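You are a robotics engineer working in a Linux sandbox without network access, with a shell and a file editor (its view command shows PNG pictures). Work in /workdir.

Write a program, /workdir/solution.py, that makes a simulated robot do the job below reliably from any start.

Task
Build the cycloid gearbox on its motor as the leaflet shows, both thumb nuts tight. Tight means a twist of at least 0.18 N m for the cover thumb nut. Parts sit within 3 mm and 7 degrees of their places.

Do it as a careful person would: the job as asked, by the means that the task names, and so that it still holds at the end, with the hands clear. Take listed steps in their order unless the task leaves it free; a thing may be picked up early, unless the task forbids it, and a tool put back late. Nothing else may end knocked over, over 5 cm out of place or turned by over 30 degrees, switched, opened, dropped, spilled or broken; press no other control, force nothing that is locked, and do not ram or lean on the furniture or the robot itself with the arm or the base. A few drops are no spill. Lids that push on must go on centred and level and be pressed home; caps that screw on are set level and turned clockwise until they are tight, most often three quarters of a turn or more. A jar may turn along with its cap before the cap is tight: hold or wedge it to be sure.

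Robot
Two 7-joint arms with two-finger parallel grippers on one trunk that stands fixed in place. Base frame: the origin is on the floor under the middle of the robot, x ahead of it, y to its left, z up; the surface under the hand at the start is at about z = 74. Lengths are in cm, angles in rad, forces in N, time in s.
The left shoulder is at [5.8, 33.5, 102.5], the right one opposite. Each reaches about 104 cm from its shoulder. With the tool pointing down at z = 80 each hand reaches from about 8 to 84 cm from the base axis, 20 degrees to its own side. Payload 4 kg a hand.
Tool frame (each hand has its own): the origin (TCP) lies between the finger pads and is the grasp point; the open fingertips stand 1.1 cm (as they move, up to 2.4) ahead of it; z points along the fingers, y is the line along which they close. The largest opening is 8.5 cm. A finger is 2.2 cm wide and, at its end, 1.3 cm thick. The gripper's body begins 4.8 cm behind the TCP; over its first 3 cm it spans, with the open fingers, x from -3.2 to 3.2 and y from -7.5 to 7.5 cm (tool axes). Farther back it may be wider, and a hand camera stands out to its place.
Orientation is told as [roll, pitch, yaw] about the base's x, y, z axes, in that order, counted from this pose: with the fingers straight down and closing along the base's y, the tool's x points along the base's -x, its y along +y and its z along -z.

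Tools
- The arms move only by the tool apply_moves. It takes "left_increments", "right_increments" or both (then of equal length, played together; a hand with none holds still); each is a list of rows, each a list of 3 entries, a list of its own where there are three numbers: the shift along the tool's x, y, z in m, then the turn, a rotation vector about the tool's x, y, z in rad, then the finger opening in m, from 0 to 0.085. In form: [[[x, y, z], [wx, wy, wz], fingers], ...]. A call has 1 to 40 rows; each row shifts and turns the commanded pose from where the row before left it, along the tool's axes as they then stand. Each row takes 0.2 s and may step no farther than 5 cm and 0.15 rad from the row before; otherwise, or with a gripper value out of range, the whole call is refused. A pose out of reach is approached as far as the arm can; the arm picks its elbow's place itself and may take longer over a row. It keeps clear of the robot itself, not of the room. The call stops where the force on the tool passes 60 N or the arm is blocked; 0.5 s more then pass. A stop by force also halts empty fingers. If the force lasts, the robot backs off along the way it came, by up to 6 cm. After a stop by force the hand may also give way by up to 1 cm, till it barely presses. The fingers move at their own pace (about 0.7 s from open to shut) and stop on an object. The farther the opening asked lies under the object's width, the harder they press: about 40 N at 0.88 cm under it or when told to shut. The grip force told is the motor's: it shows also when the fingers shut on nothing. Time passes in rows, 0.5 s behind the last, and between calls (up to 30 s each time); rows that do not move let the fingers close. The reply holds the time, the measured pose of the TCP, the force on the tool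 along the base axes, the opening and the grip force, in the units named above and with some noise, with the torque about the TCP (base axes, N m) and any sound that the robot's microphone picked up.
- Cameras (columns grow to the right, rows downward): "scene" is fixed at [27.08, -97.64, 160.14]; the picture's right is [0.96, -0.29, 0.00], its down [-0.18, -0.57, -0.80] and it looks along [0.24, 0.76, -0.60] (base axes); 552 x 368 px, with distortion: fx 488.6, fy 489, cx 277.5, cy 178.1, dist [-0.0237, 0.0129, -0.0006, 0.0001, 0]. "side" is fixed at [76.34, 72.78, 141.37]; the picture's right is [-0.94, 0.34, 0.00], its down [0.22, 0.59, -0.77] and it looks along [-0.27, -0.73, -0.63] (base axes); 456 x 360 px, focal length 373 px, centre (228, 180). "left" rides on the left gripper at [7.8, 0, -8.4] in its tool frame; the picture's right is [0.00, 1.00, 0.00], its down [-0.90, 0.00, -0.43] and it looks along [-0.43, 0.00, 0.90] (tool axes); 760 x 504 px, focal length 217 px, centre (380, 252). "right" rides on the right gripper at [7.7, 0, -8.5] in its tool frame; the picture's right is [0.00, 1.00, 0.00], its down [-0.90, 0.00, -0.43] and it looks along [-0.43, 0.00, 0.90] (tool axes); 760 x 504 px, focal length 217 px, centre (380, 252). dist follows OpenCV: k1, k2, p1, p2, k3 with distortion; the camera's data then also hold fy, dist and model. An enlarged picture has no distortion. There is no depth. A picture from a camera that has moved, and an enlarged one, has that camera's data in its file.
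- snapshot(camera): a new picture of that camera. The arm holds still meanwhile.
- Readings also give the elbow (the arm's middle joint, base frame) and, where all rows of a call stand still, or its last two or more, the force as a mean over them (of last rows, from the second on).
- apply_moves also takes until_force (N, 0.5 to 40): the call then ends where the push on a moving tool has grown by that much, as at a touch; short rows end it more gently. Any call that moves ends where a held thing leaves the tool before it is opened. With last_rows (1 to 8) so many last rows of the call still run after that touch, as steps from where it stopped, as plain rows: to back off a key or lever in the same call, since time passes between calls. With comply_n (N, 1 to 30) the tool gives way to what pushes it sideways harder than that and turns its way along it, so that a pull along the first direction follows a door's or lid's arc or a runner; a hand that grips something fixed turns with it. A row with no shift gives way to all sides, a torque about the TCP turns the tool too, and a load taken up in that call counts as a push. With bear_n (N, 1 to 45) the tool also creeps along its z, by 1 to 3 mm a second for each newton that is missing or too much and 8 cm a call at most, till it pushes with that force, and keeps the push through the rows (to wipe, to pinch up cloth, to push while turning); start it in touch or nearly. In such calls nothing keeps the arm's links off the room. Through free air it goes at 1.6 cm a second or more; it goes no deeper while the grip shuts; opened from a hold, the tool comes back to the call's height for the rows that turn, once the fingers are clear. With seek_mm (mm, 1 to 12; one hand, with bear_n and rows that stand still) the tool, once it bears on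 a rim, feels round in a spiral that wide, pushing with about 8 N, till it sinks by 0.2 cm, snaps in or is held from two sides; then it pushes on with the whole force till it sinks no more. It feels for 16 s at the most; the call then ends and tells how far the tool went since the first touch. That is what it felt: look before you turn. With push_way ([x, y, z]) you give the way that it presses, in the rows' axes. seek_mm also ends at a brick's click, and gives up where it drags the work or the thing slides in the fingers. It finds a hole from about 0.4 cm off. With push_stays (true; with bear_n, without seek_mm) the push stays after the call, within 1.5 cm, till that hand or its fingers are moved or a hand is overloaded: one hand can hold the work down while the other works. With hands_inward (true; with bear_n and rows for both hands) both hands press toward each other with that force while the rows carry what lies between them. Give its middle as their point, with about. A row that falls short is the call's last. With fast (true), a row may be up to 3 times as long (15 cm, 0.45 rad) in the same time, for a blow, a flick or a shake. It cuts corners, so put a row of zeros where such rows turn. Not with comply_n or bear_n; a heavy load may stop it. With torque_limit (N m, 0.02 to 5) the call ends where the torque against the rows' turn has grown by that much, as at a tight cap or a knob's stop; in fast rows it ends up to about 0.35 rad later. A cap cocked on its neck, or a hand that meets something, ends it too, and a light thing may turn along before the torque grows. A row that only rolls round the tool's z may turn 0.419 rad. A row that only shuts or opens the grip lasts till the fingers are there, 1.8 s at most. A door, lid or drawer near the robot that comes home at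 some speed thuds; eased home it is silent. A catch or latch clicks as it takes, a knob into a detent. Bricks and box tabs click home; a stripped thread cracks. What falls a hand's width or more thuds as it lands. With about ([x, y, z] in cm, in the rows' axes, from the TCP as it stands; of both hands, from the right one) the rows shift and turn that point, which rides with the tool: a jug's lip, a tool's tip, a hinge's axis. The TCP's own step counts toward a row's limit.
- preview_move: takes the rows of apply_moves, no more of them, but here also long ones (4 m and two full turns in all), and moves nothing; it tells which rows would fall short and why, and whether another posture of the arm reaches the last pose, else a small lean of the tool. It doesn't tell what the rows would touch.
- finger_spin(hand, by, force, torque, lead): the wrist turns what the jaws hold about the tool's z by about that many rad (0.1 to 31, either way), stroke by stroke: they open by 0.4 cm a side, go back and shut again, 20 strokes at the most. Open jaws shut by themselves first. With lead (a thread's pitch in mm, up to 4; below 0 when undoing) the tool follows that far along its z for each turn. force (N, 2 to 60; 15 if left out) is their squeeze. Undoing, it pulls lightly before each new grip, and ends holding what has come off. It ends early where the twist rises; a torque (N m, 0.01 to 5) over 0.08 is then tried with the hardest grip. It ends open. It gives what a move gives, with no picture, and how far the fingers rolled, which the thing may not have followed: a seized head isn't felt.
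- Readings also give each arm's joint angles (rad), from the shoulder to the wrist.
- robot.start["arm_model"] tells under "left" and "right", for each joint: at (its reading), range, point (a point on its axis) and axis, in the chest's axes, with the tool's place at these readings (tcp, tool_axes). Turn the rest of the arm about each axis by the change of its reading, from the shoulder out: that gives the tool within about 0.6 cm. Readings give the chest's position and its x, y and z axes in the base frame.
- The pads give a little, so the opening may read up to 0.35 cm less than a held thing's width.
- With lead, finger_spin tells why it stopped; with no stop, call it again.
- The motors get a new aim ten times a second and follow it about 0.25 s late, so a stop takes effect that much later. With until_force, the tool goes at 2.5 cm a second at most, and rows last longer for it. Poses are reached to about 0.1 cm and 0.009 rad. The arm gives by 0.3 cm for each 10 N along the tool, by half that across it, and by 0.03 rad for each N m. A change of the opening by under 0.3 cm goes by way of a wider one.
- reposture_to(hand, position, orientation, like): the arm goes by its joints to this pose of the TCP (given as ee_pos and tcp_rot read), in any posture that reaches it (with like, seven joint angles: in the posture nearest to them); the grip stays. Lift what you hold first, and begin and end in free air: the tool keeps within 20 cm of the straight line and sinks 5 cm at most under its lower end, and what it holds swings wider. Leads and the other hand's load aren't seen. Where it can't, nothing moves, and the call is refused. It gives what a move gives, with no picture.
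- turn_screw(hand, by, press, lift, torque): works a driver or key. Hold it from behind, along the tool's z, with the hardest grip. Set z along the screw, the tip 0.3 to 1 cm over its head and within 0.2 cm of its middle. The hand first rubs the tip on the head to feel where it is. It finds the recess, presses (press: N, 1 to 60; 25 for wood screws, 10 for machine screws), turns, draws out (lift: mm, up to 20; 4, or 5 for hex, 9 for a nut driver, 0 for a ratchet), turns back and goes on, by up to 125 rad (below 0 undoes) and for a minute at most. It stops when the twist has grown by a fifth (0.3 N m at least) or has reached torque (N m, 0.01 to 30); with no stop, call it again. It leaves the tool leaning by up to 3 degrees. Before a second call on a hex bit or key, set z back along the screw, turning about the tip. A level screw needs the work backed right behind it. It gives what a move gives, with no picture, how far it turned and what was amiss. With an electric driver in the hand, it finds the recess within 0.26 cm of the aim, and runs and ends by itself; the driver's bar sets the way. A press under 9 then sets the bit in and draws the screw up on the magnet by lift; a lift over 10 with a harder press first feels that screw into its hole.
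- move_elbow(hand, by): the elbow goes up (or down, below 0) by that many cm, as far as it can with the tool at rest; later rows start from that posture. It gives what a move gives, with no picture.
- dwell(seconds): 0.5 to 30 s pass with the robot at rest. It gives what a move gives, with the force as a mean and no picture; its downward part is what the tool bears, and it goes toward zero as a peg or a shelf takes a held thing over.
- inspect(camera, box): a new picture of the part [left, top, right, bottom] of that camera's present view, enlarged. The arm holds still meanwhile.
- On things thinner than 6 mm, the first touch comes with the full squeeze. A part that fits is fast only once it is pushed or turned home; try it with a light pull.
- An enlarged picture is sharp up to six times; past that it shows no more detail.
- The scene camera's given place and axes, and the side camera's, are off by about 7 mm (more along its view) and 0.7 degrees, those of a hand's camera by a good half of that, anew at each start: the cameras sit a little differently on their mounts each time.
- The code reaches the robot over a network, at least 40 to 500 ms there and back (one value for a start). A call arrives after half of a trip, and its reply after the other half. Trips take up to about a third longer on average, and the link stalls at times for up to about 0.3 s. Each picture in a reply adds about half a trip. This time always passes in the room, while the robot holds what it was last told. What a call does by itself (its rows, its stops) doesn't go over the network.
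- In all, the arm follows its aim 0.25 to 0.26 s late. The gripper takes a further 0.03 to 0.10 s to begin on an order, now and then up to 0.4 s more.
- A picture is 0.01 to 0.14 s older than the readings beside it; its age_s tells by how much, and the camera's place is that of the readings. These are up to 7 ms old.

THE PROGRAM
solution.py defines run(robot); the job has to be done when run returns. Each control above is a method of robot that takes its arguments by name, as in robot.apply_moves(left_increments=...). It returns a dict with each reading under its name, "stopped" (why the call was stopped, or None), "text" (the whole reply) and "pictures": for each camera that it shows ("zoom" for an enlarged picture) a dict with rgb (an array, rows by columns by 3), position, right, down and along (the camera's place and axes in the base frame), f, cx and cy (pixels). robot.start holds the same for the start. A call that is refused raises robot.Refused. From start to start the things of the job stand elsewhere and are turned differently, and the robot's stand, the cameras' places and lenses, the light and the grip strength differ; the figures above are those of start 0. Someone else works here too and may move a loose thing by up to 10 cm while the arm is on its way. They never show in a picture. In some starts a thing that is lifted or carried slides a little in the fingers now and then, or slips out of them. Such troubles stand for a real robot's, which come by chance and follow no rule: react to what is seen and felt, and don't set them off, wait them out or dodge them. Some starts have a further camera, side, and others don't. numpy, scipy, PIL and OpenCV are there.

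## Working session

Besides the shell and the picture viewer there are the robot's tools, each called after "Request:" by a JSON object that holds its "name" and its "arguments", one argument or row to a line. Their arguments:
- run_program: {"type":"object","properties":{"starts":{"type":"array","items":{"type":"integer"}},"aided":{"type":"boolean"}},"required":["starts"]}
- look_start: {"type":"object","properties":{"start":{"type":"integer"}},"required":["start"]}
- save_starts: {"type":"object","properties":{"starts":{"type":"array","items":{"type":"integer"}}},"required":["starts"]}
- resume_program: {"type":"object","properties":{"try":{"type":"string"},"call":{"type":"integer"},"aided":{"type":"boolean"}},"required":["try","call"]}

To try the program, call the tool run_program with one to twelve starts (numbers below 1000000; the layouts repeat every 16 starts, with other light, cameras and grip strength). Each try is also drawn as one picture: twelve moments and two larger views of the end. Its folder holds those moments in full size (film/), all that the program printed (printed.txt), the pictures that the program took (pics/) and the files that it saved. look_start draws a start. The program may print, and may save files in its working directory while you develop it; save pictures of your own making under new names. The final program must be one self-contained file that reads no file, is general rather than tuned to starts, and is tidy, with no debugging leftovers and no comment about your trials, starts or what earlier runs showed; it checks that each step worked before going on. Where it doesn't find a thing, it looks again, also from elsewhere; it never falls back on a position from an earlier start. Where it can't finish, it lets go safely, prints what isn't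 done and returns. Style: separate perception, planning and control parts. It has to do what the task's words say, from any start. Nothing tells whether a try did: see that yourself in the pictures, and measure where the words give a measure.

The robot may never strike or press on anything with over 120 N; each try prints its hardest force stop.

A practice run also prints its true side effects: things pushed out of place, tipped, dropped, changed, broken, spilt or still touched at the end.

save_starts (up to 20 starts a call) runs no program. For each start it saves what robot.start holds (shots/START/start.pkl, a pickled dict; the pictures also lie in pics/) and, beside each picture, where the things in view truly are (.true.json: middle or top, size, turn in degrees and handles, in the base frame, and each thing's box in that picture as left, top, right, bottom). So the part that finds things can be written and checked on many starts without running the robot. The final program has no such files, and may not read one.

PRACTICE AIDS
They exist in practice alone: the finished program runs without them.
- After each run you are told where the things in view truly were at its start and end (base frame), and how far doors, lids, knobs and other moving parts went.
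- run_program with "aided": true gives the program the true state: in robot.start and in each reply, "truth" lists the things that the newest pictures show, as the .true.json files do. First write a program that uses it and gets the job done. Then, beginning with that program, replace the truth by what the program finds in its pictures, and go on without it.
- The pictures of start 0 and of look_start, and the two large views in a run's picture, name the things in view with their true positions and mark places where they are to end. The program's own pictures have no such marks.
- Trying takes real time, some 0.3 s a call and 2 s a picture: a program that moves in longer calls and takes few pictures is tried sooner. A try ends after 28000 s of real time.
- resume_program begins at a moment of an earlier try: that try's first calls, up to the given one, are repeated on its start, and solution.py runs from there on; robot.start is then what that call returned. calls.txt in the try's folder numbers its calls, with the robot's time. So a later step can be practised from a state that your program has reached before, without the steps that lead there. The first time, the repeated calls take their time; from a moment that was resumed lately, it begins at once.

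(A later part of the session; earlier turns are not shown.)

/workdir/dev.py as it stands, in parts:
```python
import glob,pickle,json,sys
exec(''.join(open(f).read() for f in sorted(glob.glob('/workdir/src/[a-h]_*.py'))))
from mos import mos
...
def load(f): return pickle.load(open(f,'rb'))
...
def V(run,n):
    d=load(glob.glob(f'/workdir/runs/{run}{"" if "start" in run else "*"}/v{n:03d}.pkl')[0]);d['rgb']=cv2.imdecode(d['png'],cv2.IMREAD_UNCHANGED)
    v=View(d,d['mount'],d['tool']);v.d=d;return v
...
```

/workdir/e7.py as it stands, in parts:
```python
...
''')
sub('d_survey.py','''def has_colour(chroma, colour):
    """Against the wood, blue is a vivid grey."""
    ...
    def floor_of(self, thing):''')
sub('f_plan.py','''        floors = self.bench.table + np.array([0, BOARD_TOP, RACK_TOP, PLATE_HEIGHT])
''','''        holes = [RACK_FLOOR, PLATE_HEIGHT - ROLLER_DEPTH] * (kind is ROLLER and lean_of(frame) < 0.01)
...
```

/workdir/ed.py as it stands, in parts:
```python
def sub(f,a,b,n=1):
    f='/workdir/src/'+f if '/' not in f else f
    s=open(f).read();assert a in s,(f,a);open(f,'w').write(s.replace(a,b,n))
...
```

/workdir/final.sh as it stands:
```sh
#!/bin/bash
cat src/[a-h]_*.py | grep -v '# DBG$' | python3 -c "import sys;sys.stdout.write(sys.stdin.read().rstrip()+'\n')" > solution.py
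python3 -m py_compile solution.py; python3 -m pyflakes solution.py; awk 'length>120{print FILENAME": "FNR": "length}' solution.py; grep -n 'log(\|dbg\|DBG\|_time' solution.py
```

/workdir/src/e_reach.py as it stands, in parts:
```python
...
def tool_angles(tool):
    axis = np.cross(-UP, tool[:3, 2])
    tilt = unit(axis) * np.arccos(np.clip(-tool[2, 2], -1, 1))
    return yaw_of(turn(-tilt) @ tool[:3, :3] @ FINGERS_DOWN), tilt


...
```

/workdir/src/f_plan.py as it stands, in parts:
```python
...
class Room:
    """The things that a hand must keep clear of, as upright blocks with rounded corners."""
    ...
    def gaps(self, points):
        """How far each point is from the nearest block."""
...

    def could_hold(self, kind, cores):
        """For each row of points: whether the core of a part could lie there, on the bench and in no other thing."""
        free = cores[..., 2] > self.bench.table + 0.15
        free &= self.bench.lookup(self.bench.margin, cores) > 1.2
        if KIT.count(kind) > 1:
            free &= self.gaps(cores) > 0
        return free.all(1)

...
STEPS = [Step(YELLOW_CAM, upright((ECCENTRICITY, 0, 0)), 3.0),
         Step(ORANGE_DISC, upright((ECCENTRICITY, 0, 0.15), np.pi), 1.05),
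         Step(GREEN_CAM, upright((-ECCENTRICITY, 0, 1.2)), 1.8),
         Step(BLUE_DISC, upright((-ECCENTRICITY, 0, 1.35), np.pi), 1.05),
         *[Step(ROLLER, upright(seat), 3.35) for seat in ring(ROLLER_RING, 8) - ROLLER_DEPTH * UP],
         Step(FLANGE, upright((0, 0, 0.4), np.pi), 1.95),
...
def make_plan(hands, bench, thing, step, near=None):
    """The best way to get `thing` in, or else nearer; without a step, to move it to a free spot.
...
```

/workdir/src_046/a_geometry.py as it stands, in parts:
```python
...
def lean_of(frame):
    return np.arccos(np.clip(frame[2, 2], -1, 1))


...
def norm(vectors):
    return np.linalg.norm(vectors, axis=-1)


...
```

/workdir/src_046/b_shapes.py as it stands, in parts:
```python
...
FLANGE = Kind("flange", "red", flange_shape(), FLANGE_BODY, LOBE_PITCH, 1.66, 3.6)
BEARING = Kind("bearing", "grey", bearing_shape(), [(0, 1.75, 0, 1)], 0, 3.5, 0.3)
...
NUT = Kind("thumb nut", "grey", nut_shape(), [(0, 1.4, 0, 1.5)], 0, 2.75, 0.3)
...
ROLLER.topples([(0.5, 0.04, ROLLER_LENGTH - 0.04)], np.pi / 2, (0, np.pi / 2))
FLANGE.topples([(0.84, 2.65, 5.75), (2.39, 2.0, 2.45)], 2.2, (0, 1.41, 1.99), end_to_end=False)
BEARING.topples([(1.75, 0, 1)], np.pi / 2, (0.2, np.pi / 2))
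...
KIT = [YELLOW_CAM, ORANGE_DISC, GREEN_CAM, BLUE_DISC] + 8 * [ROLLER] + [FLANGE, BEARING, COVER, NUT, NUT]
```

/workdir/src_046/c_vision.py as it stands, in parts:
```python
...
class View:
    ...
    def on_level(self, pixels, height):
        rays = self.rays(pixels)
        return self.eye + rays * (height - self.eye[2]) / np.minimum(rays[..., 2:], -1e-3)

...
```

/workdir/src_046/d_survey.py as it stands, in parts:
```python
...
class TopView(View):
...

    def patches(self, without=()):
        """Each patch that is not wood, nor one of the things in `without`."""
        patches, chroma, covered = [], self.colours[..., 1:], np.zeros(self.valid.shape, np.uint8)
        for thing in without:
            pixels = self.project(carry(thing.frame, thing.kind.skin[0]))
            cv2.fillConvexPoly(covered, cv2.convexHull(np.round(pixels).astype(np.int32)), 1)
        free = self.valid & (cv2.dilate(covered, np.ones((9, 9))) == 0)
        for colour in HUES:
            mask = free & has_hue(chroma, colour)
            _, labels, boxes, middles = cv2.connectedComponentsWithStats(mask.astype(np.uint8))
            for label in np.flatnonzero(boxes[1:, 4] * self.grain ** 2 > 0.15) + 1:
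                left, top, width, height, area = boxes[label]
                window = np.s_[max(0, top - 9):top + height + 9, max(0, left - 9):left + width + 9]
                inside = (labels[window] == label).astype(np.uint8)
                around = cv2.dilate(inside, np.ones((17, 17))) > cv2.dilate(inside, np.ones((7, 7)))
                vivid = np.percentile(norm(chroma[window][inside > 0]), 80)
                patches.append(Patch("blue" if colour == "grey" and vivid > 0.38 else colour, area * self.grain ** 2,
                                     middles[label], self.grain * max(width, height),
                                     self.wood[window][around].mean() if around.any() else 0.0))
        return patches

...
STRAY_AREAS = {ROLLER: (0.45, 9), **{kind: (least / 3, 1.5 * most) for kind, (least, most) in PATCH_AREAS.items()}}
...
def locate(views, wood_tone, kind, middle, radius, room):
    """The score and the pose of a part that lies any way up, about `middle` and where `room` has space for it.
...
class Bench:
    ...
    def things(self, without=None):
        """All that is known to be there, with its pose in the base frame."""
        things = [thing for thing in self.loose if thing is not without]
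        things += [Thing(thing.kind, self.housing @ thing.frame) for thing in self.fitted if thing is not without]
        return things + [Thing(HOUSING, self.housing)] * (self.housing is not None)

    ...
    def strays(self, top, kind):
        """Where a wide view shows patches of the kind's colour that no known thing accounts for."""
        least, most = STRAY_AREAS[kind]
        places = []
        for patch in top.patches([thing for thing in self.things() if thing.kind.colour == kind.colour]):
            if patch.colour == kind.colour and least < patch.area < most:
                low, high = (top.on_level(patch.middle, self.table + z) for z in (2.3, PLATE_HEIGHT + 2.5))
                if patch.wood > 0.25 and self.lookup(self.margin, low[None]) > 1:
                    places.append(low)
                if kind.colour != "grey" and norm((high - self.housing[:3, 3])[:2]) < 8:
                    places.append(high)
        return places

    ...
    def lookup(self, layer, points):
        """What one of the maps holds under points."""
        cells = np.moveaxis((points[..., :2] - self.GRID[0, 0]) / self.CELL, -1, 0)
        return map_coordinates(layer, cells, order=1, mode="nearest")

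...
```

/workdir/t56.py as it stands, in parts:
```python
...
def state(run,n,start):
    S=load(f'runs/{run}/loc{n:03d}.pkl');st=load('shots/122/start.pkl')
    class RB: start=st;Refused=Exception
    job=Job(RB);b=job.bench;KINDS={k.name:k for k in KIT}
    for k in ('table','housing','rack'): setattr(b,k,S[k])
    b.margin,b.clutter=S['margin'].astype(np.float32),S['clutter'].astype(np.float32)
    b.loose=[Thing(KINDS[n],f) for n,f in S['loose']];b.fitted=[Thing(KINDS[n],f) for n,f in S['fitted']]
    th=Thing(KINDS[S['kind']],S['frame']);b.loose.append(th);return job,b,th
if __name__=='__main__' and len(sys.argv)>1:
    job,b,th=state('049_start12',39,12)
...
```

Request:
{"name": "run_program", "arguments": {
  "starts": [12,5,3]
}}

```text
start 12: the program ran to its end; ended at 254 s after 51 calls; force stops 0; side effects: none; picture: runs/051_start12/film.png
truly, at the start (base frame, cm): yellow cam middle [64.4, -4.5, 74.6], turned -44.0 degrees; orange lobed disc middle [52.9, -18.1, 74.5], turned -127.0 degrees; green cam middle [56.6, -0.1, 74.6], turned -33.0 degrees; blue lobed disc middle [64.9, 19.2, 74.5], turned -121.0 degrees; ring roller middle [56.9, -29.4, 76.9], turned -96.0 degrees; ring roller middle [56.5, -33.5, 76.9], turned -96.0 degrees; ring roller middle [56.0, -37.7, 76.9], turned -96.0 degrees; ring roller middle [55.6, -41.9, 76.9], turned -96.0 degrees; ring roller middle [61.9, -29.9, 76.9], turned -96.0 degrees; ring roller middle [61.4, -34.0, 76.9], turned -96.0 degrees; ring roller middle [61.0, -38.2, 76.9], turned -96.0 degrees; ring roller middle [60.6, -42.4, 76.9], turned -96.0 degrees; output flange middle [73.6, 16.5, 76.9], turned -108.0 degrees; ball bearing middle [68.8, 2.6, 74.5], turned 88.0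 degrees; gearbox cover middle [74.6, -35.1, 74.9], turned -157.0 degrees; cover thumb nut middle [63.1, 30.5, 74.7], turned 92.0 degrees
truly, at the end (base frame, cm): yellow cam middle [64.4, -4.5, 74.6], turned -44.0 degrees; orange lobed disc middle [52.9, -18.1, 74.5], turned -127.0 degrees; green cam middle [56.6, -0.1, 74.6], turned -33.0 degrees; blue lobed disc middle [64.9, 19.2, 74.5], turned -121.0 degrees; ring roller middle [56.9, -29.4, 76.9], turned -96.0 degrees; ring roller middle [56.5, -33.5, 76.9], turned -96.0 degrees; ring roller middle [56.0, -37.7, 76.9], turned -96.0 degrees; ring roller middle [55.6, -41.9, 76.9], turned -96.0 degrees; ring roller middle [61.9, -29.9, 76.9], turned -96.0 degrees; ring roller middle [61.4, -34.0, 76.9], turned -96.0 degrees; ring roller middle [61.0, -38.2, 76.9], turned -96.0 degrees; ring roller middle [60.6, -42.4, 76.9], turned -96.0 degrees; output flange middle [73.6, 16.5, 76.9], turned -108.0 degrees; ball bearing middle [68.8, 2.6, 74.5], turned 88.0 degrees; gearbox cover middle [74.6, -35.1, 74.9], turned -157.0 degrees; cover thumb nut middle [63.1, 30.5, 74.7], turned 92.0 degrees
Trying again: x.
Trying again: x.
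Trying again: x.
Trying again: x.
Trying again: x.
Trying again: x.
Trying again: x.
Trying again: x.
Trying again: x.
Trying again: x.

start 5: the program ran to its end; ended at 229 s after 48 calls; force stops 0; side effects: none; picture: runs/051_start5/film.png
truly, at the start (base frame, cm): yellow cam middle [79.6, 24.3, 74.6], turned -90.0 degrees; orange lobed disc middle [55.3, 16.1, 74.5], turned 106.0 degrees; green cam middle [76.8, 13.6, 74.6], turned 143.0 degrees; blue lobed disc middle [67.2, 14.6, 74.5], turned -59.0 degrees; ring roller middle [61.1, -30.2, 76.9], turned -94.0 degrees; ring roller middle [60.8, -34.4, 76.9], turned -94.0 degrees; ring roller middle [60.5, -38.6, 76.9], turned -94.0 degrees; ring roller middle [60.2, -42.8, 76.9], turned -94.0 degrees; ring roller middle [66.1, -30.6, 76.9], turned -94.0 degrees; ring roller middle [65.8, -34.8, 76.9], turned -94.0 degrees; ring roller middle [65.5, -39.0, 76.9], turned -94.0 degrees; ring roller middle [65.2, -43.1, 76.9], turned -94.0 degrees; output flange middle [58.5, 0.8, 76.9], turned 49.0 degrees; ball bearing middle [71.6, 22.4, 74.5], turned 19.0 degrees; gearbox cover middle [76.6, -8.9, 74.9], turned 67.0 degrees; cover thumb nut middle [73.5, 5.7, 74.7], turned -43.0 degrees
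truly, at the end (base frame, cm): yellow cam middle [79.6, 24.3, 74.6], turned -90.0 degrees; orange lobed disc middle [55.3, 16.1, 74.5], turned 106.0 degrees; green cam middle [76.8, 13.6, 74.6], turned 143.0 degrees; blue lobed disc middle [67.2, 14.6, 74.5], turned -59.0 degrees; ring roller middle [61.1, -30.2, 76.9], turned -94.0 degrees; ring roller middle [60.8, -34.4, 76.9], turned -94.0 degrees; ring roller middle [60.5, -38.6, 76.9], turned -94.0 degrees; ring roller middle [60.2, -42.8, 76.9], turned -94.0 degrees; ring roller middle [66.1, -30.6, 76.9], turned -94.0 degrees; ring roller middle [65.8, -34.8, 76.9], turned -94.0 degrees; ring roller middle [65.5, -39.0, 76.9], turned -94.0 degrees; ring roller middle [65.2, -43.1, 76.9], turned -94.0 degrees; output flange middle [58.5, 0.8, 76.9], turned 49.0 degrees; ball bearing middle [71.6, 22.4, 74.5], turned 19.0 degrees; gearbox cover middle [76.6, -8.9, 74.9], turned 67.0 degrees; cover thumb nut middle [73.5, 5.7, 74.7], turned -43.0 degrees
Trying again: x.
Trying again: x.
Trying again: x.
Trying again: x.
Trying again: x.
Trying again: x.
Trying again: x.
Trying again: x.
Trying again: x.
Trying again: x.

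start 3: the program ran to its end; ended at 212 s after 45 calls; force stops 0; side effects: none; picture: runs/051_start3/film.png
truly, at the start (base frame, cm): yellow cam middle [54.3, 41.8, 74.6], turned -121.0 degrees; orange lobed disc middle [90.8, 28.5, 74.5], turned 2.0 degrees; green cam middle [56.8, -7.1, 74.6], turned -89.0 degrees; blue lobed disc middle [51.6, 13.7, 74.5], turned 44.0 degrees; ring roller middle [56.0, -15.5, 76.9], turned -87.0 degrees; ring roller middle [56.2, -19.7, 76.9], turned -87.0 degrees; ring roller middle [56.4, -23.9, 76.9], turned -87.0 degrees; ring roller middle [56.6, -28.1, 76.9], turned -87.0 degrees; ring roller middle [61.0, -15.3, 76.9], turned -87.0 degrees; ring roller middle [61.2, -19.5, 76.9], turned -87.0 degrees; ring roller middle [61.4, -23.7, 76.9], turned -87.0 degrees; ring roller middle [61.6, -27.9, 76.9], turned -87.0 degrees; output flange middle [70.3, 16.5, 76.9], turned -5.0 degrees; ball bearing middle [75.8, -0.2, 74.5], turned 51.0 degrees; gearbox cover middle [77.6, -15.5, 74.9], turned 77.0 degrees; cover thumb nut middle [72.3, 28.3, 74.7], turned -19.0 degrees
truly, at the end (base frame, cm): yellow cam middle [54.3, 41.8, 74.6], turned -121.0 degrees; orange lobed disc middle [90.8, 28.5, 74.5], turned 2.0 degrees; green cam middle [56.8, -7.1, 74.6], turned -89.0 degrees; blue lobed disc middle [51.6, 13.7, 74.5], turned 44.0 degrees; ring roller middle [56.0, -15.5, 76.9], turned -87.0 degrees; ring roller middle [56.2, -19.7, 76.9], turned -87.0 degrees; ring roller middle [56.4, -23.9, 76.9], turned -87.0 degrees; ring roller middle [56.6, -28.1, 76.9], turned -87.0 degrees; ring roller middle [61.0, -15.3, 76.9], turned -87.0 degrees; ring roller middle [61.2, -19.5, 76.9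], turned -87.0 degrees; ring roller middle [61.4, -23.7, 76.9], turned -87.0 degrees; ring roller middle [61.6, -27.9, 76.9], turned -87.0 degrees; output flange middle [70.3, 16.5, 76.9], turned -5.0 degrees; ball bearing middle [75.8, -0.2, 74.5], turned 51.0 degrees; gearbox cover middle [77.6, -15.5, 74.9], turned 77.0 degrees; cover thumb nut middle [72.3, 28.3, 74.7], turned -19.0 degrees
Trying again: x.
Trying again: x.
Trying again: x.
Trying again: x.
Trying again: x.
Trying again: x.
Trying again: x.
Trying again: x.
Trying again: x.
Trying again: x.
```

```bash
cd /workdir && for s in 12 5 3; do echo "# $s"; grep -v "moved\|TROUBLE" runs/051_start$s/log.txt | sed 's/\([0-9]\.[0-9]\)[0-9]*/\1/g' | cut -c1-110 | awk '/==/{f=/True/} f'; done
```

```text
# 12
[7] == 1 [-0.6, 1.4, -1.4, 2.5, 2.6, 1.9, -1.2] [ 58.  -35.2  94.6] True
[9]   reposture from [-0.6, 1.3, -1.8, 2.4, 1.8, 0.5, -0.6] [ 32.  -2. 101.]
[10]   recovered [-0.6, 0.0, -0.3, 1.7, 0.0, 1.3, 0.2] [ 36. -42. 108.] False
[15] == 3 [0.0, 0.9, 0.5, 0.8, 2.7, -1.4, -2.3] [ 68.9 -43.4  91.3] True
[18]   reposture from [0.3, 0.4, 0.7, 1.4, 2.5, -0.2, -1.7] [ 77. -51. 119.]
[19]   recovered [-0.2, 0.0, 0.0, 1.7, 0.0, 1.3, 0.2] [ 36. -42. 108.] False
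[21] == 4 [-0.0, 1.0, -1.1, 1.0, -2.2, -1.5, 2.3] [ 63.8 -14.8  91.9] True
[22]   reposture from [-0.0, 0.9, -1.0, 0.7, -2.3, -1.7, 2.1] [ 64. -15. 102.]
[23]   recovered [-0.5, 0.0, -0.2, 1.7, 0.0, 1.3, 0.2] [ 36.  -42.1 108. ] False
[26] == 5 [0.1, 1.2, -1.2, 0.5, -2.0, -1.7, 2.7] [68.2  7.9 92.5] True
[29]   reposture from [-0.3, 0.9, -1.7, 1.4, -1.8, -0.3, 1.7] [ 62. -12. 127.]
[30]   recovered [-0.6, 0.0, -0.3, 1.7, 0.0, 1.3, 0.2] [ 36.  42. 108.] False
[35] == 7 [0.0, 0.6, 0.4, 1.3, 2.8, -1.1, -2.5] [59.5 43.5 91. ] True
[38]   reposture from [0.2, 0.4, 0.7, 1.4, 2.5, -0.2, -1.9] [ 77.  53. 118.]
[39]   recovered [-0.3, 0.0, -0.0, 1.7, 0.0, 1.3, 0.2] [ 36.  42. 108.] False
[41]   the left hand fell 8.3 cm and 0.5 rad short
[41] == 8 [-2.0, -0.4, -1.4, 2.5, 1.0, -0.9, -0.6] [ 50.3  33.  100.9] True
[42]   reposture from [-1.9, -0.4, -1.3, 2.5, 1.1, -0.8, -0.6] [ 50.  33. 102.]
[43]   recovered [-0.7, 0.0, -0.4, 1.7, 0.0, 1.3, 0.2] [ 36.  42. 108.] False
[46] == 9 [0.0, 1.0, -1.0, 0.9, -2.2, -1.5, 2.7] [61.7  6.9 91. ] True
[49]   reposture from [-0.2, 0.7, -1.3, 1.4, -2.2, -0.3, 2.0] [ 63. -10. 121.]
[50]   recovered [-0.5, 0.0, -0.2, 1.7, 0.0, 1.3, 0.2] [ 36.  42. 108.] False
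# 5
[8] == 1 [0.1, 0.9, 1.2, 1.0, 2.2, -1.5, -2.7] [ 63.4 -49.8  94. ] True
[11]   reposture from [0.4, 0.7, 1.4, 1.4, 2.2, -0.3, -2.1] [ 69. -68. 123.]
[12]   recovered [-0.3, 0.0, -0.0, 1.7, 0.0, 1.3, 0.2] [ 36. -42. 108.] False
[14] == 2 [-0.6, 0.9, -1.0, 1.1, -2.3, -1.4, 2.7] [ 63.7 -44.2  92.3] True
[15]   reposture from [-0.5, 0.8, -1.0, 0.8, -2.4, -1.6, 2.4] [ 64. -44. 103.]
[16]   recovered [-0.2, 0.0, 0.0, 1.7, -0.0, 1.3, 0.3] [ 36. -42. 108.] False
[21] == 4 [-0.7, 1.2, -1.2, 2.5, 2.8, 1.7, -1.7] [ 58.6 -40.2  95.1] True
[22]   reposture from [-0.9, 0.9, -1.3, 2.4, 2.5, 1.4, -1.5] [ 59. -40. 102.]
[23]   recovered [-0.6, 0.0, -0.3, 1.7, 0.0, 1.3, 0.2] [ 36. -42. 108.] False
[26]   the left hand fell 12.7 cm and 0.5 rad short
[26] == 5 [0.2, 0.1, 0.2, 2.5, -2.5, 0.6, 3.0] [51.1 23.2 98.8] True
[28]   reposture from [0.1, 0.0, 0.1, 2.4, -2.4, 0.2, 2.7] [49. 27. 97.]
[29]   recovered [-0.3, 0.0, -0.0, 1.7, 0.0, 1.3, 0.2] [ 36.   41.9 108. ] False
[34] == 7 [0.2, 0.7, 0.8, 1.3, 2.5, -1.2, -2.2] [60.6 41.8 91.9] True
[37]   reposture from [0.4, 0.4, 1.0, 1.4, 2.5, -0.3, -1.8] [ 75.  54. 120.]
[38]   recovered [-0.3, 0.0, -0.0, 1.7, -0.0, 1.3, 0.2] [ 36.  42. 108.] False
[40] == 8 [-0.6, 1.0, -1.2, 1.1, -2.1, -1.5, 3.0] [62.5 42.4 91.9] True
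[41]   reposture from [-0.5, 0.9, -1.2, 0.9, -2.3, -1.6, 2.7] [ 62.  42. 102.]
[42]   recovered [-0.5, 0.0, -0.2, 1.7, 0.0, 1.3, 0.2] [ 36.   41.9 108. ] False
[44]   the left hand fell 9.2 cm and 0.5 rad short
[44] == 9 [-2.0, -0.2, -1.4, 2.5, 1.1, -0.7, -0.6] [48.  36.4 99.7] True
[46]   reposture from [-1.7, -0.3, -1.2, 2.4, 1.3, -0.3, -0.8] [ 45.  45. 100.]
[47]   recovered [-0.8, 0.0, -0.5, 1.7, 0.0, 1.3, 0.2] [ 36.   41.9 108. ] False
# 3
[7] == 1 [0.6, 1.0, 0.9, 0.8, 2.4, -1.5, -2.9] [ 67.1 -11.6  92.6] True
[10]   reposture from [0.9, 0.5, 1.0, 1.4, 2.5, -0.2, -2.3] [ 77. -19. 119.]
[11]   recovered [-0.2, 0.0, 0.0, 1.7, 0.0, 1.3, 0.2] [ 36.1 -42.  108. ] False
[16] == 3 [-0.1, 0.9, -0.7, 0.8, -2.4, -1.5, 3.0] [ 69.4 -29.3  93.6] True
[19]   reposture from [-0.5, 0.6, -1.1, 1.4, -2.4, -0.2, 2.3] [ 77. -17. 122.]
[20]   recovered [-0.5, 0.0, -0.2, 1.7, 0.0, 1.3, 0.2] [ 36. -42. 108.] False
[22]   the right hand fell 12.9 cm and 0.5 rad short
[22] == 4 [-0.6, 0.2, -0.8, 2.5, -2.9, 0.5, 3.0] [ 49.7 -21.4  98.6] True
[23]   reposture from [-0.9, 0.1, -1.1, 2.4, -2.7, 0.3, 2.6] [ 50. -21. 102.]
[24]   recovered [-0.6, 0.0, -0.3, 1.7, 0.0, 1.3, 0.2] [ 36. -42. 108.] False
[27]   the left hand fell 7.7 cm and 0.4 rad short
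[27] == 5 [-0.7, 0.2, -0.5, 2.5, -0.1, -0.6, 0.6] [51.8 45.8 99.2] True
[29]   reposture from [-0.7, 0.1, -0.5, 2.4, -0.0, -0.2, 0.4] [47. 42. 95.]
[30]   recovered [-0.7, 0.0, -0.4, 1.7, 0.0, 1.3, 0.2] [ 36.  42. 108.] False
[32] == 6 [0.0, 1.1, -1.3, 0.7, -2.0, -1.7, 2.5] [67.7 12.7 93.4] True
[33]   reposture from [0.1, 1.0, -1.2, 0.4, -2.0, -1.8, 2.3] [ 68.  13. 102.]
[34]   recovered [-0.4, 0.0, -0.1, 1.7, 0.0, 1.3, 0.2] [ 36.  42. 108.] False
[39] == 8 [0.2, 1.0, 1.3, 1.0, 2.0, -1.6, -2.8] [65.  47.8 90.8] True
[40]   reposture from [0.1, 0.9, 1.3, 0.7, 2.1, -1.8, -2.5] [ 65.  48. 103.]
[41]   recovered [-0.4, 0.0, -0.1, 1.7, 0.0, 1.3, 0.2] [ 36.  42. 108.] False
```

```bash
cd /workdir && cp -r src src_051 && python3 - <<'EOF'
from ed import *
sub('d_survey.py','''    def patches(self, without=()):
        """Each patch that is not wood, nor one of the things in `without`."""''','''    def patches(self, without=(), within=True):
        """Each patch in the mask `within` that is not wood, nor one of the things in `without`."""''')
sub('d_survey.py','free = self.valid & (cv2.dilate','free = self.valid & within & (cv2.dilate')
sub('d_survey.py','''that no known thing accounts for."""
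        least, most = STRAY_AREAS[kind]
        places = []
        for patch in top.patches([thing for thing in self.things() if thing.kind.colour == kind.colour]):
''','''that no known thing accounts for.

        The floor is grey too, so grey patches are cut off at the edge of the wood."""
        least, most = STRAY_AREAS[kind]
        ground = top.on_level(np.dstack(np.indices(top.valid.shape)[::-1]), self.table)
        within, places = (self.lookup(self.margin, ground) > 1) | (kind.colour != "grey"), []
        for patch in top.patches([thing for thing in self.things() if thing.kind.colour == kind.colour], within):
''')
sub('e_reach.py' if 'def could_hold' in open('src/e_reach.py').read() else 'f_plan.py','''        free &= self.bench.lookup(self.bench.margin, cores) > 1.2
        if KIT.count(kind) > 1:
            free &= self.gaps(cores) > 0
''','''        free &= self.bench.lookup(self.bench.margin, cores.mean(1, keepdims=True)) > 1.2
        if KIT.count(kind) > 1:
            free &= self.gaps(cores) > 0
        for other in self.bench.loose:
            if other.kind in (NUT, BEARING) and other.kind.colour == kind.colour:
                free &= norm(cores[..., :2] - other.frame[:2, 3]) > 1.3
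''')
EOF
cat > t61.py <<'EOF'
import sys,glob,pickle,json
from multiprocessing import Pool
def env(d):
    g={};exec(open('/workdir/dev.py').read().replace('/workdir/src/',f'/workdir/{d}/'),g);return g
G={d:env(d) for d in('src_051','src')}
def bench(g,S):
    b=g['Bench']();K={k.name:k for k in g['KIT']};np=g['np']
    for k in('table','housing','rack'): setattr(b,k,S[k])
    b.margin,b.clutter=S['margin'].astype(np.float32),S['clutter'].astype(np.float32)
    b.loose=[g['Thing'](K[n],f) for n,f in S['loose']];b.fitted=[g['Thing'](K[n],f) for n,f in S['fitted']];return b,K[S['kind']]
def wide(f):
    S=pickle.load(open(f,'rb'));run=f.split('/')[1];out=[]
    if S['kind'] not in('roller','thumb nut','bearing','cover'): return
    for d,g in G.items():
        b,kind=bench(g,S);v=g['V'](run,S['n'])
        wood=[pickle.load(open(x,'rb')) for x in glob.glob(f'runs/{run}/loc*.pkl')]
        wood=next((w['wood'] for w in wood if g['V'](run,w['n'][0]).d['side']==v.d['side']),None)
        if wood is None: return
        out.append([tuple(int(round(x)) for x in p[:2]) for p in b.strays(g['TopView'](v,b.table,wood),kind)])
    return f,S['kind'],out
def loc(f):
    S=pickle.load(open(f,'rb'));run=f.split('/')[1];g=G['src'];b,kind=bench(g,S)
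    s,fr=g['locate']([g['V'](run,n) for n in S['n']],S['wood'],kind,S['middle'],S['radius'],g['Room'](b))
    m=lambda F:None if F is None else g['carry'](F,[0,0,kind.height/2]).round(1)
    return f,S['kind'],round(S['score'],2),m(S['frame']),round(s,2),m(fr)
if __name__=='__main__':
  with Pool(4) as p:
    R=[r for r in p.map(wide,sorted(glob.glob('runs/050*/wide*.pkl')+glob.glob('runs/049*/wide*.pkl'))) if r]
    print(len(R),sum(len(r[2][0]) for r in R),sum(len(r[2][1]) for r in R))
    for f,k,(a,b) in R:
        if len(a)!=len(b): print(f[5:],k,a,b)
    for r in p.map(loc,['runs/050_start3/loc284.pkl','runs/050_start3/loc288.pkl']): print(r)
EOF
nproc; time python3 t61.py | cut -c1-170 | tail -45
```

```text
2
153 124 137
049_start122/wide151.pkl roller [] [(88, -23)]
049_start5/wide024.pkl roller [(71, -20)] [(71, -20), (94, -31)]
049_start8/wide038.pkl roller [(68, -26), (55, -25), (90, -52)] [(68, -26), (55, -25)]
049_start8/wide064.pkl roller [(69, -26), (55, -25), (90, -52)] [(69, -26), (55, -25)]
050_start1/wide035.pkl thumb nut [(88, -14)] []
050_start10/wide024.pkl roller [(52, -6), (83, -12)] [(52, -6)]
050_start3/wide053.pkl roller [(49, -23)] [(49, -23), (48, -38)]
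050_start3/wide066.pkl roller [] [(48, -39)]
050_start3/wide068.pkl roller [(91, -8)] []
050_start3/wide073.pkl roller [(63, 62)] [(50, 62), (63, 62)]
050_start3/wide111.pkl roller [] [(47, -21)]
050_start3/wide139.pkl roller [] [(46, -27)]
050_start3/wide140.pkl roller [] [(47, -21)]
050_start3/wide141.pkl roller [(64, 62)] [(50, 62), (64, 62)]
050_start3/wide145.pkl roller [(71, 62), (85, 62), (96, 62)] [(71, 62), (85, 62)]
050_start3/wide155.pkl roller [] [(48, -39)]
050_start3/wide169.pkl roller [] [(46, -24)]
050_start3/wide194.pkl roller [] [(46, -27)]
050_start3/wide195.pkl roller [] [(47, -21)]
050_start3/wide196.pkl roller [] [(48, -39)]
050_start3/wide197.pkl roller [(63, 62)] [(50, 62), (63, 62)]
050_start3/wide227.pkl roller [] [(46, -24)]
050_start3/wide252.pkl roller [] [(46, -24)]
050_start3/wide253.pkl roller [] [(47, -21)]
050_start3/wide254.pkl roller [] [(48, -39)]
050_start3/wide255.pkl roller [(63, 62)] [(50, 62), (63, 62)]
050_start3/wide260.pkl roller [(72, 62), (95, 62)] [(72, 62)]
050_start6/wide070.pkl roller [(90, -9)] []
050_start8/wide024.pkl roller [(65, -14), (67, -22), (54, -25)] [(65, -14), (67, -22), (54, -25), (90, -31)]
('runs/050_start3/loc284.pkl', 'thumb nut', np.float64(0.74), array([58.5, 19.4, 75.5]), np.float64(0.69), array([56.7, 16.6, 74.7]))
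('runs/050_start3/loc288.pkl', 'thumb nut', np.float64(0.71), array([58.4, 19.5, 75.5]), np.float64(0.7), array([56.7, 16.6, 74.7]))
real	1m33.982s
user	2m45.773s
sys	0m12.439s
```

```bash
cd /workdir && cat > t62.py <<'EOF'
exec(open('t61.py').read().split("if __name__")[0])
def near(f):
    S=pickle.load(open(f,'rb'));b,k=bench(G['src'],S);return b.lookup(b.margin,S['middle'][None])[0]<5
if __name__=='__main__':
  fs=[f for f in sorted(glob.glob('runs/050*/loc*.pkl')+glob.glob('runs/049*/loc*.pkl')) if near(f)];print(len(fs))
  with Pool(2) as p:
    for r in p.map(loc,fs[:60]):
        if abs(r[2]-r[4])>.02 or r[4]>.4: print(r[0][5:],r[1],r[2],r[3],r[4],r[5])
EOF
time timeout 500 python3 t62.py | cut -c1-150
```

```text
13
050_start1/loc036.pkl thumb nut 0.18 [ 87.5 -12.8  75.8] 0.28 [ 88.1 -16.4  78.5]
050_start1/loc059.pkl thumb nut 0.14 [46.9 18.  78.9] 0.19 [46.2 17.2 78.3]
050_start1/loc068.pkl thumb nut 0.34 [51.8 31.6 76.5] 0.23 [46.2 28.  78.4]
050_start10/loc028.pkl roller 0.41 [ 83.1 -15.2  77.9] 0.38 [82.6 -9.2 78.6]
050_start10/loc079.pkl roller 0.57 [44.4  3.1 74.4] 0.57 [44.4  3.1 74.4]
050_start3/loc054.pkl roller 0.26 [ 45.8 -23.4  78.4] 0.3 [ 45.8 -24.9  77.9]
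050_start3/loc069.pkl roller 0.35 [ 90.3 -10.3  78. ] 0.4 [ 90.5 -11.1  78.6]
050_start3/loc078.pkl roller 0.45 [91.2 64.6 74.6] 0.51 [94.1 64.4 75.1]
050_start3/loc152.pkl roller 0.39 [93.2 64.4 74.5] 0.5 [93.5 64.4 74.8]
050_start3/loc209.pkl roller 0.37 [93.4 64.6 74.5] 0.43 [95.  64.6 74.5]
050_start3/loc264.pkl roller 0.37 [92.8 64.9 74.5] 0.43 [94.8 64.6 74.5]
050_start6/loc043.pkl flange 0.72 [48.8 -6.4 76.2] 0.72 [48.8 -6.4 76.2]
050_start6/loc071.pkl roller 0.32 [90.1 -5.3 78.2] 0.4 [90.5 -6.1 77.4]
real	0m55.160s
user	1m44.219s
sys	0m1.675s
```

```bash
cd /workdir && sed -i 's/FLANGE.topples(\[(0.84, 2.65, 5.75), (2.39, 2.0, 2.45)\], 2.2,/FLANGE.topples([(0.84, 2.65, 5.75), (2.39, 2.0, 2.45)], np.pi,/' src/b_shapes.py && grep -n "FLANGE.topples" src/b_shapes.py && cat > t63.py <<'EOF'
exec(open('t61.py').read().split("if __name__")[0])
def both(f):
    S=pickle.load(open(f,'rb'));run=f.split('/')[1];out=[]
    for d,g in G.items():
        b,kind=bench(g,S);s,fr=g['locate']([g['V'](run,n) for n in S['n']],S['wood'],kind,S['middle'],S['radius'],g['Room'](b))
        out.append((round(float(s),2),None if fr is None else round(g['lean_of'](fr)*57.3)))
    t=[(x['centre'],x['tilt']) for x in S['truth'] if 'flange' in x['name']]
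    return f[5:],out,t
def ok(f):
    S=pickle.load(open(f,'rb'));return S['kind']=='flange' and 'margin' in S and 'wood' in S and S['score']>.3
if __name__=='__main__':
  fs=[f for f in sorted(glob.glob('runs/0[345]*/loc*.pkl')) if ok(f)];print(len(fs))
  with Pool(2) as p:
    for r in p.map(both,fs[-24:]): print(*r)
EOF
time timeout 550 python3 t63.py | cut -c1-150
cat > t64.py <<'EOF'
exec(open('t56.py').read())
job,b,th=state('050_start12',45,12);S=load('runs/050_start12/loc045.pkl')
b.loose.remove(th);s,th.frame=locate([V('050_start12',n) for n in S['n']],S['wood'],FLANGE,S['middle'],S['radius'],Room(b));b.loose.append(th)
print(s,lean_of(th.frame),th.frame[:3,3])
q=make_plan(job.hands,b,th,STEPS[12]);print(q and (q.merit,q.hand.side,q.grasp[:3,3],tool_angles(q.grasp),q.grip,lean_of(q.spot)))
EOF
python3 t64.py
```

```text
265:FLANGE.topples([(0.84, 2.65, 5.75), (2.39, 2.0, 2.45)], np.pi, (0, 1.41, 1.99), end_to_end=False)
20
035_start44/loc074.pkl [(0.73, 0), (0.73, 0)] []
036_start56/loc065.pkl [(0.68, 114), (0.68, 114)] []
036_start56/loc070.pkl [(0.74, 114), (0.74, 114)] []
036_start56/loc074.pkl [(0.71, 114), (0.71, 114)] []
036_start56/loc078.pkl [(0.69, 114), (0.69, 114)] []
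036_start56/loc082.pkl [(0.69, 114), (0.69, 114)] []
036_start56/loc086.pkl [(0.69, 114), (0.69, 114)] []
037_start33/loc038.pkl [(0.71, 0), (0.71, 0)] [([82.2, -20.2, 76.9], 0)]
037_start33/loc065.pkl [(0.73, 0), (0.73, 0)] [([75.5, -27.5, 76.9], 0)]
037_start33/loc101.pkl [(0.71, 0), (0.71, 0)] [([78.6, -13.3, 76.9], 0)]
037_start33/loc128.pkl [(0.69, 102), (0.69, 102)] [([78.7, -35.6, 76.1], 102)]
037_start36/loc040.pkl [(0.73, 0), (0.73, 0)] [([69.9, 10.1, 76.9], 0)]
037_start36/loc078.pkl [(0.72, 0), (0.72, 0)] [([85.4, -14.0, 76.9], 0)]
037_start36/loc108.pkl [(0.66, 114), (0.66, 114)] [([76.3, -26.2, 75.9], 114)]
037_start36/loc129.pkl [(0.73, 0), (0.73, 0)] [([75.7, -28.8, 76.9], 0)]
039_start62/loc066.pkl [(0.72, 0), (0.72, 0)] []
040_start76/loc082.pkl [(0.73, 0), (0.73, 0)] []
045_start108/loc072.pkl [(0.69, 114), (0.69, 114)] []
050_start12/loc045.pkl [(0.45, 40), (0.79, 180)] [([76.9, -21.3, 76.9], 180)]
050_start6/loc043.pkl [(0.72, 97), (0.72, 97)] [([48.9, -6.4, 76.3], 98)]
0.7941993474960327 3.1415914839672854 [ 76.817 -21.171  79.73 ]
(np.float64(0.016378305001400584), 'right', array([ 76.31 , -22.049,  78.31 ]), (np.float64(-2.094395102393196), array([ 0.779, -0.45 ,  0.   ])), Grip(width=4.78, lengthwise=False, low=2.0, high=2.45), np.float64(1.41))
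real	3m48.306s
user	6m44.749s
sys	0m2.133s
```

```bash
cd /workdir && ./final.sh; cp solution.py final_052.py; rm -rf src_052; cp -r src src_052; wc -l solution.py; grep -n "open(\|pickle\|truth\|import " solution.py; diff final_046.py solution.py | grep -c '^[<>]'
```

```text
411:            logs = np.log(cv2.GaussianBlur(self.rgb.astype(np.float32), (0, 0), 0.8) + level)
2228 solution.py
6:import collections
7:import functools
8:import itertools
10:import cv2
11:import numpy as np
12:from scipy.ndimage import map_coordinates
13:from scipy.optimize import least_squares
14:from scipy.spatial.transform import Rotation
145
python3.13: No module named pyflakes
```

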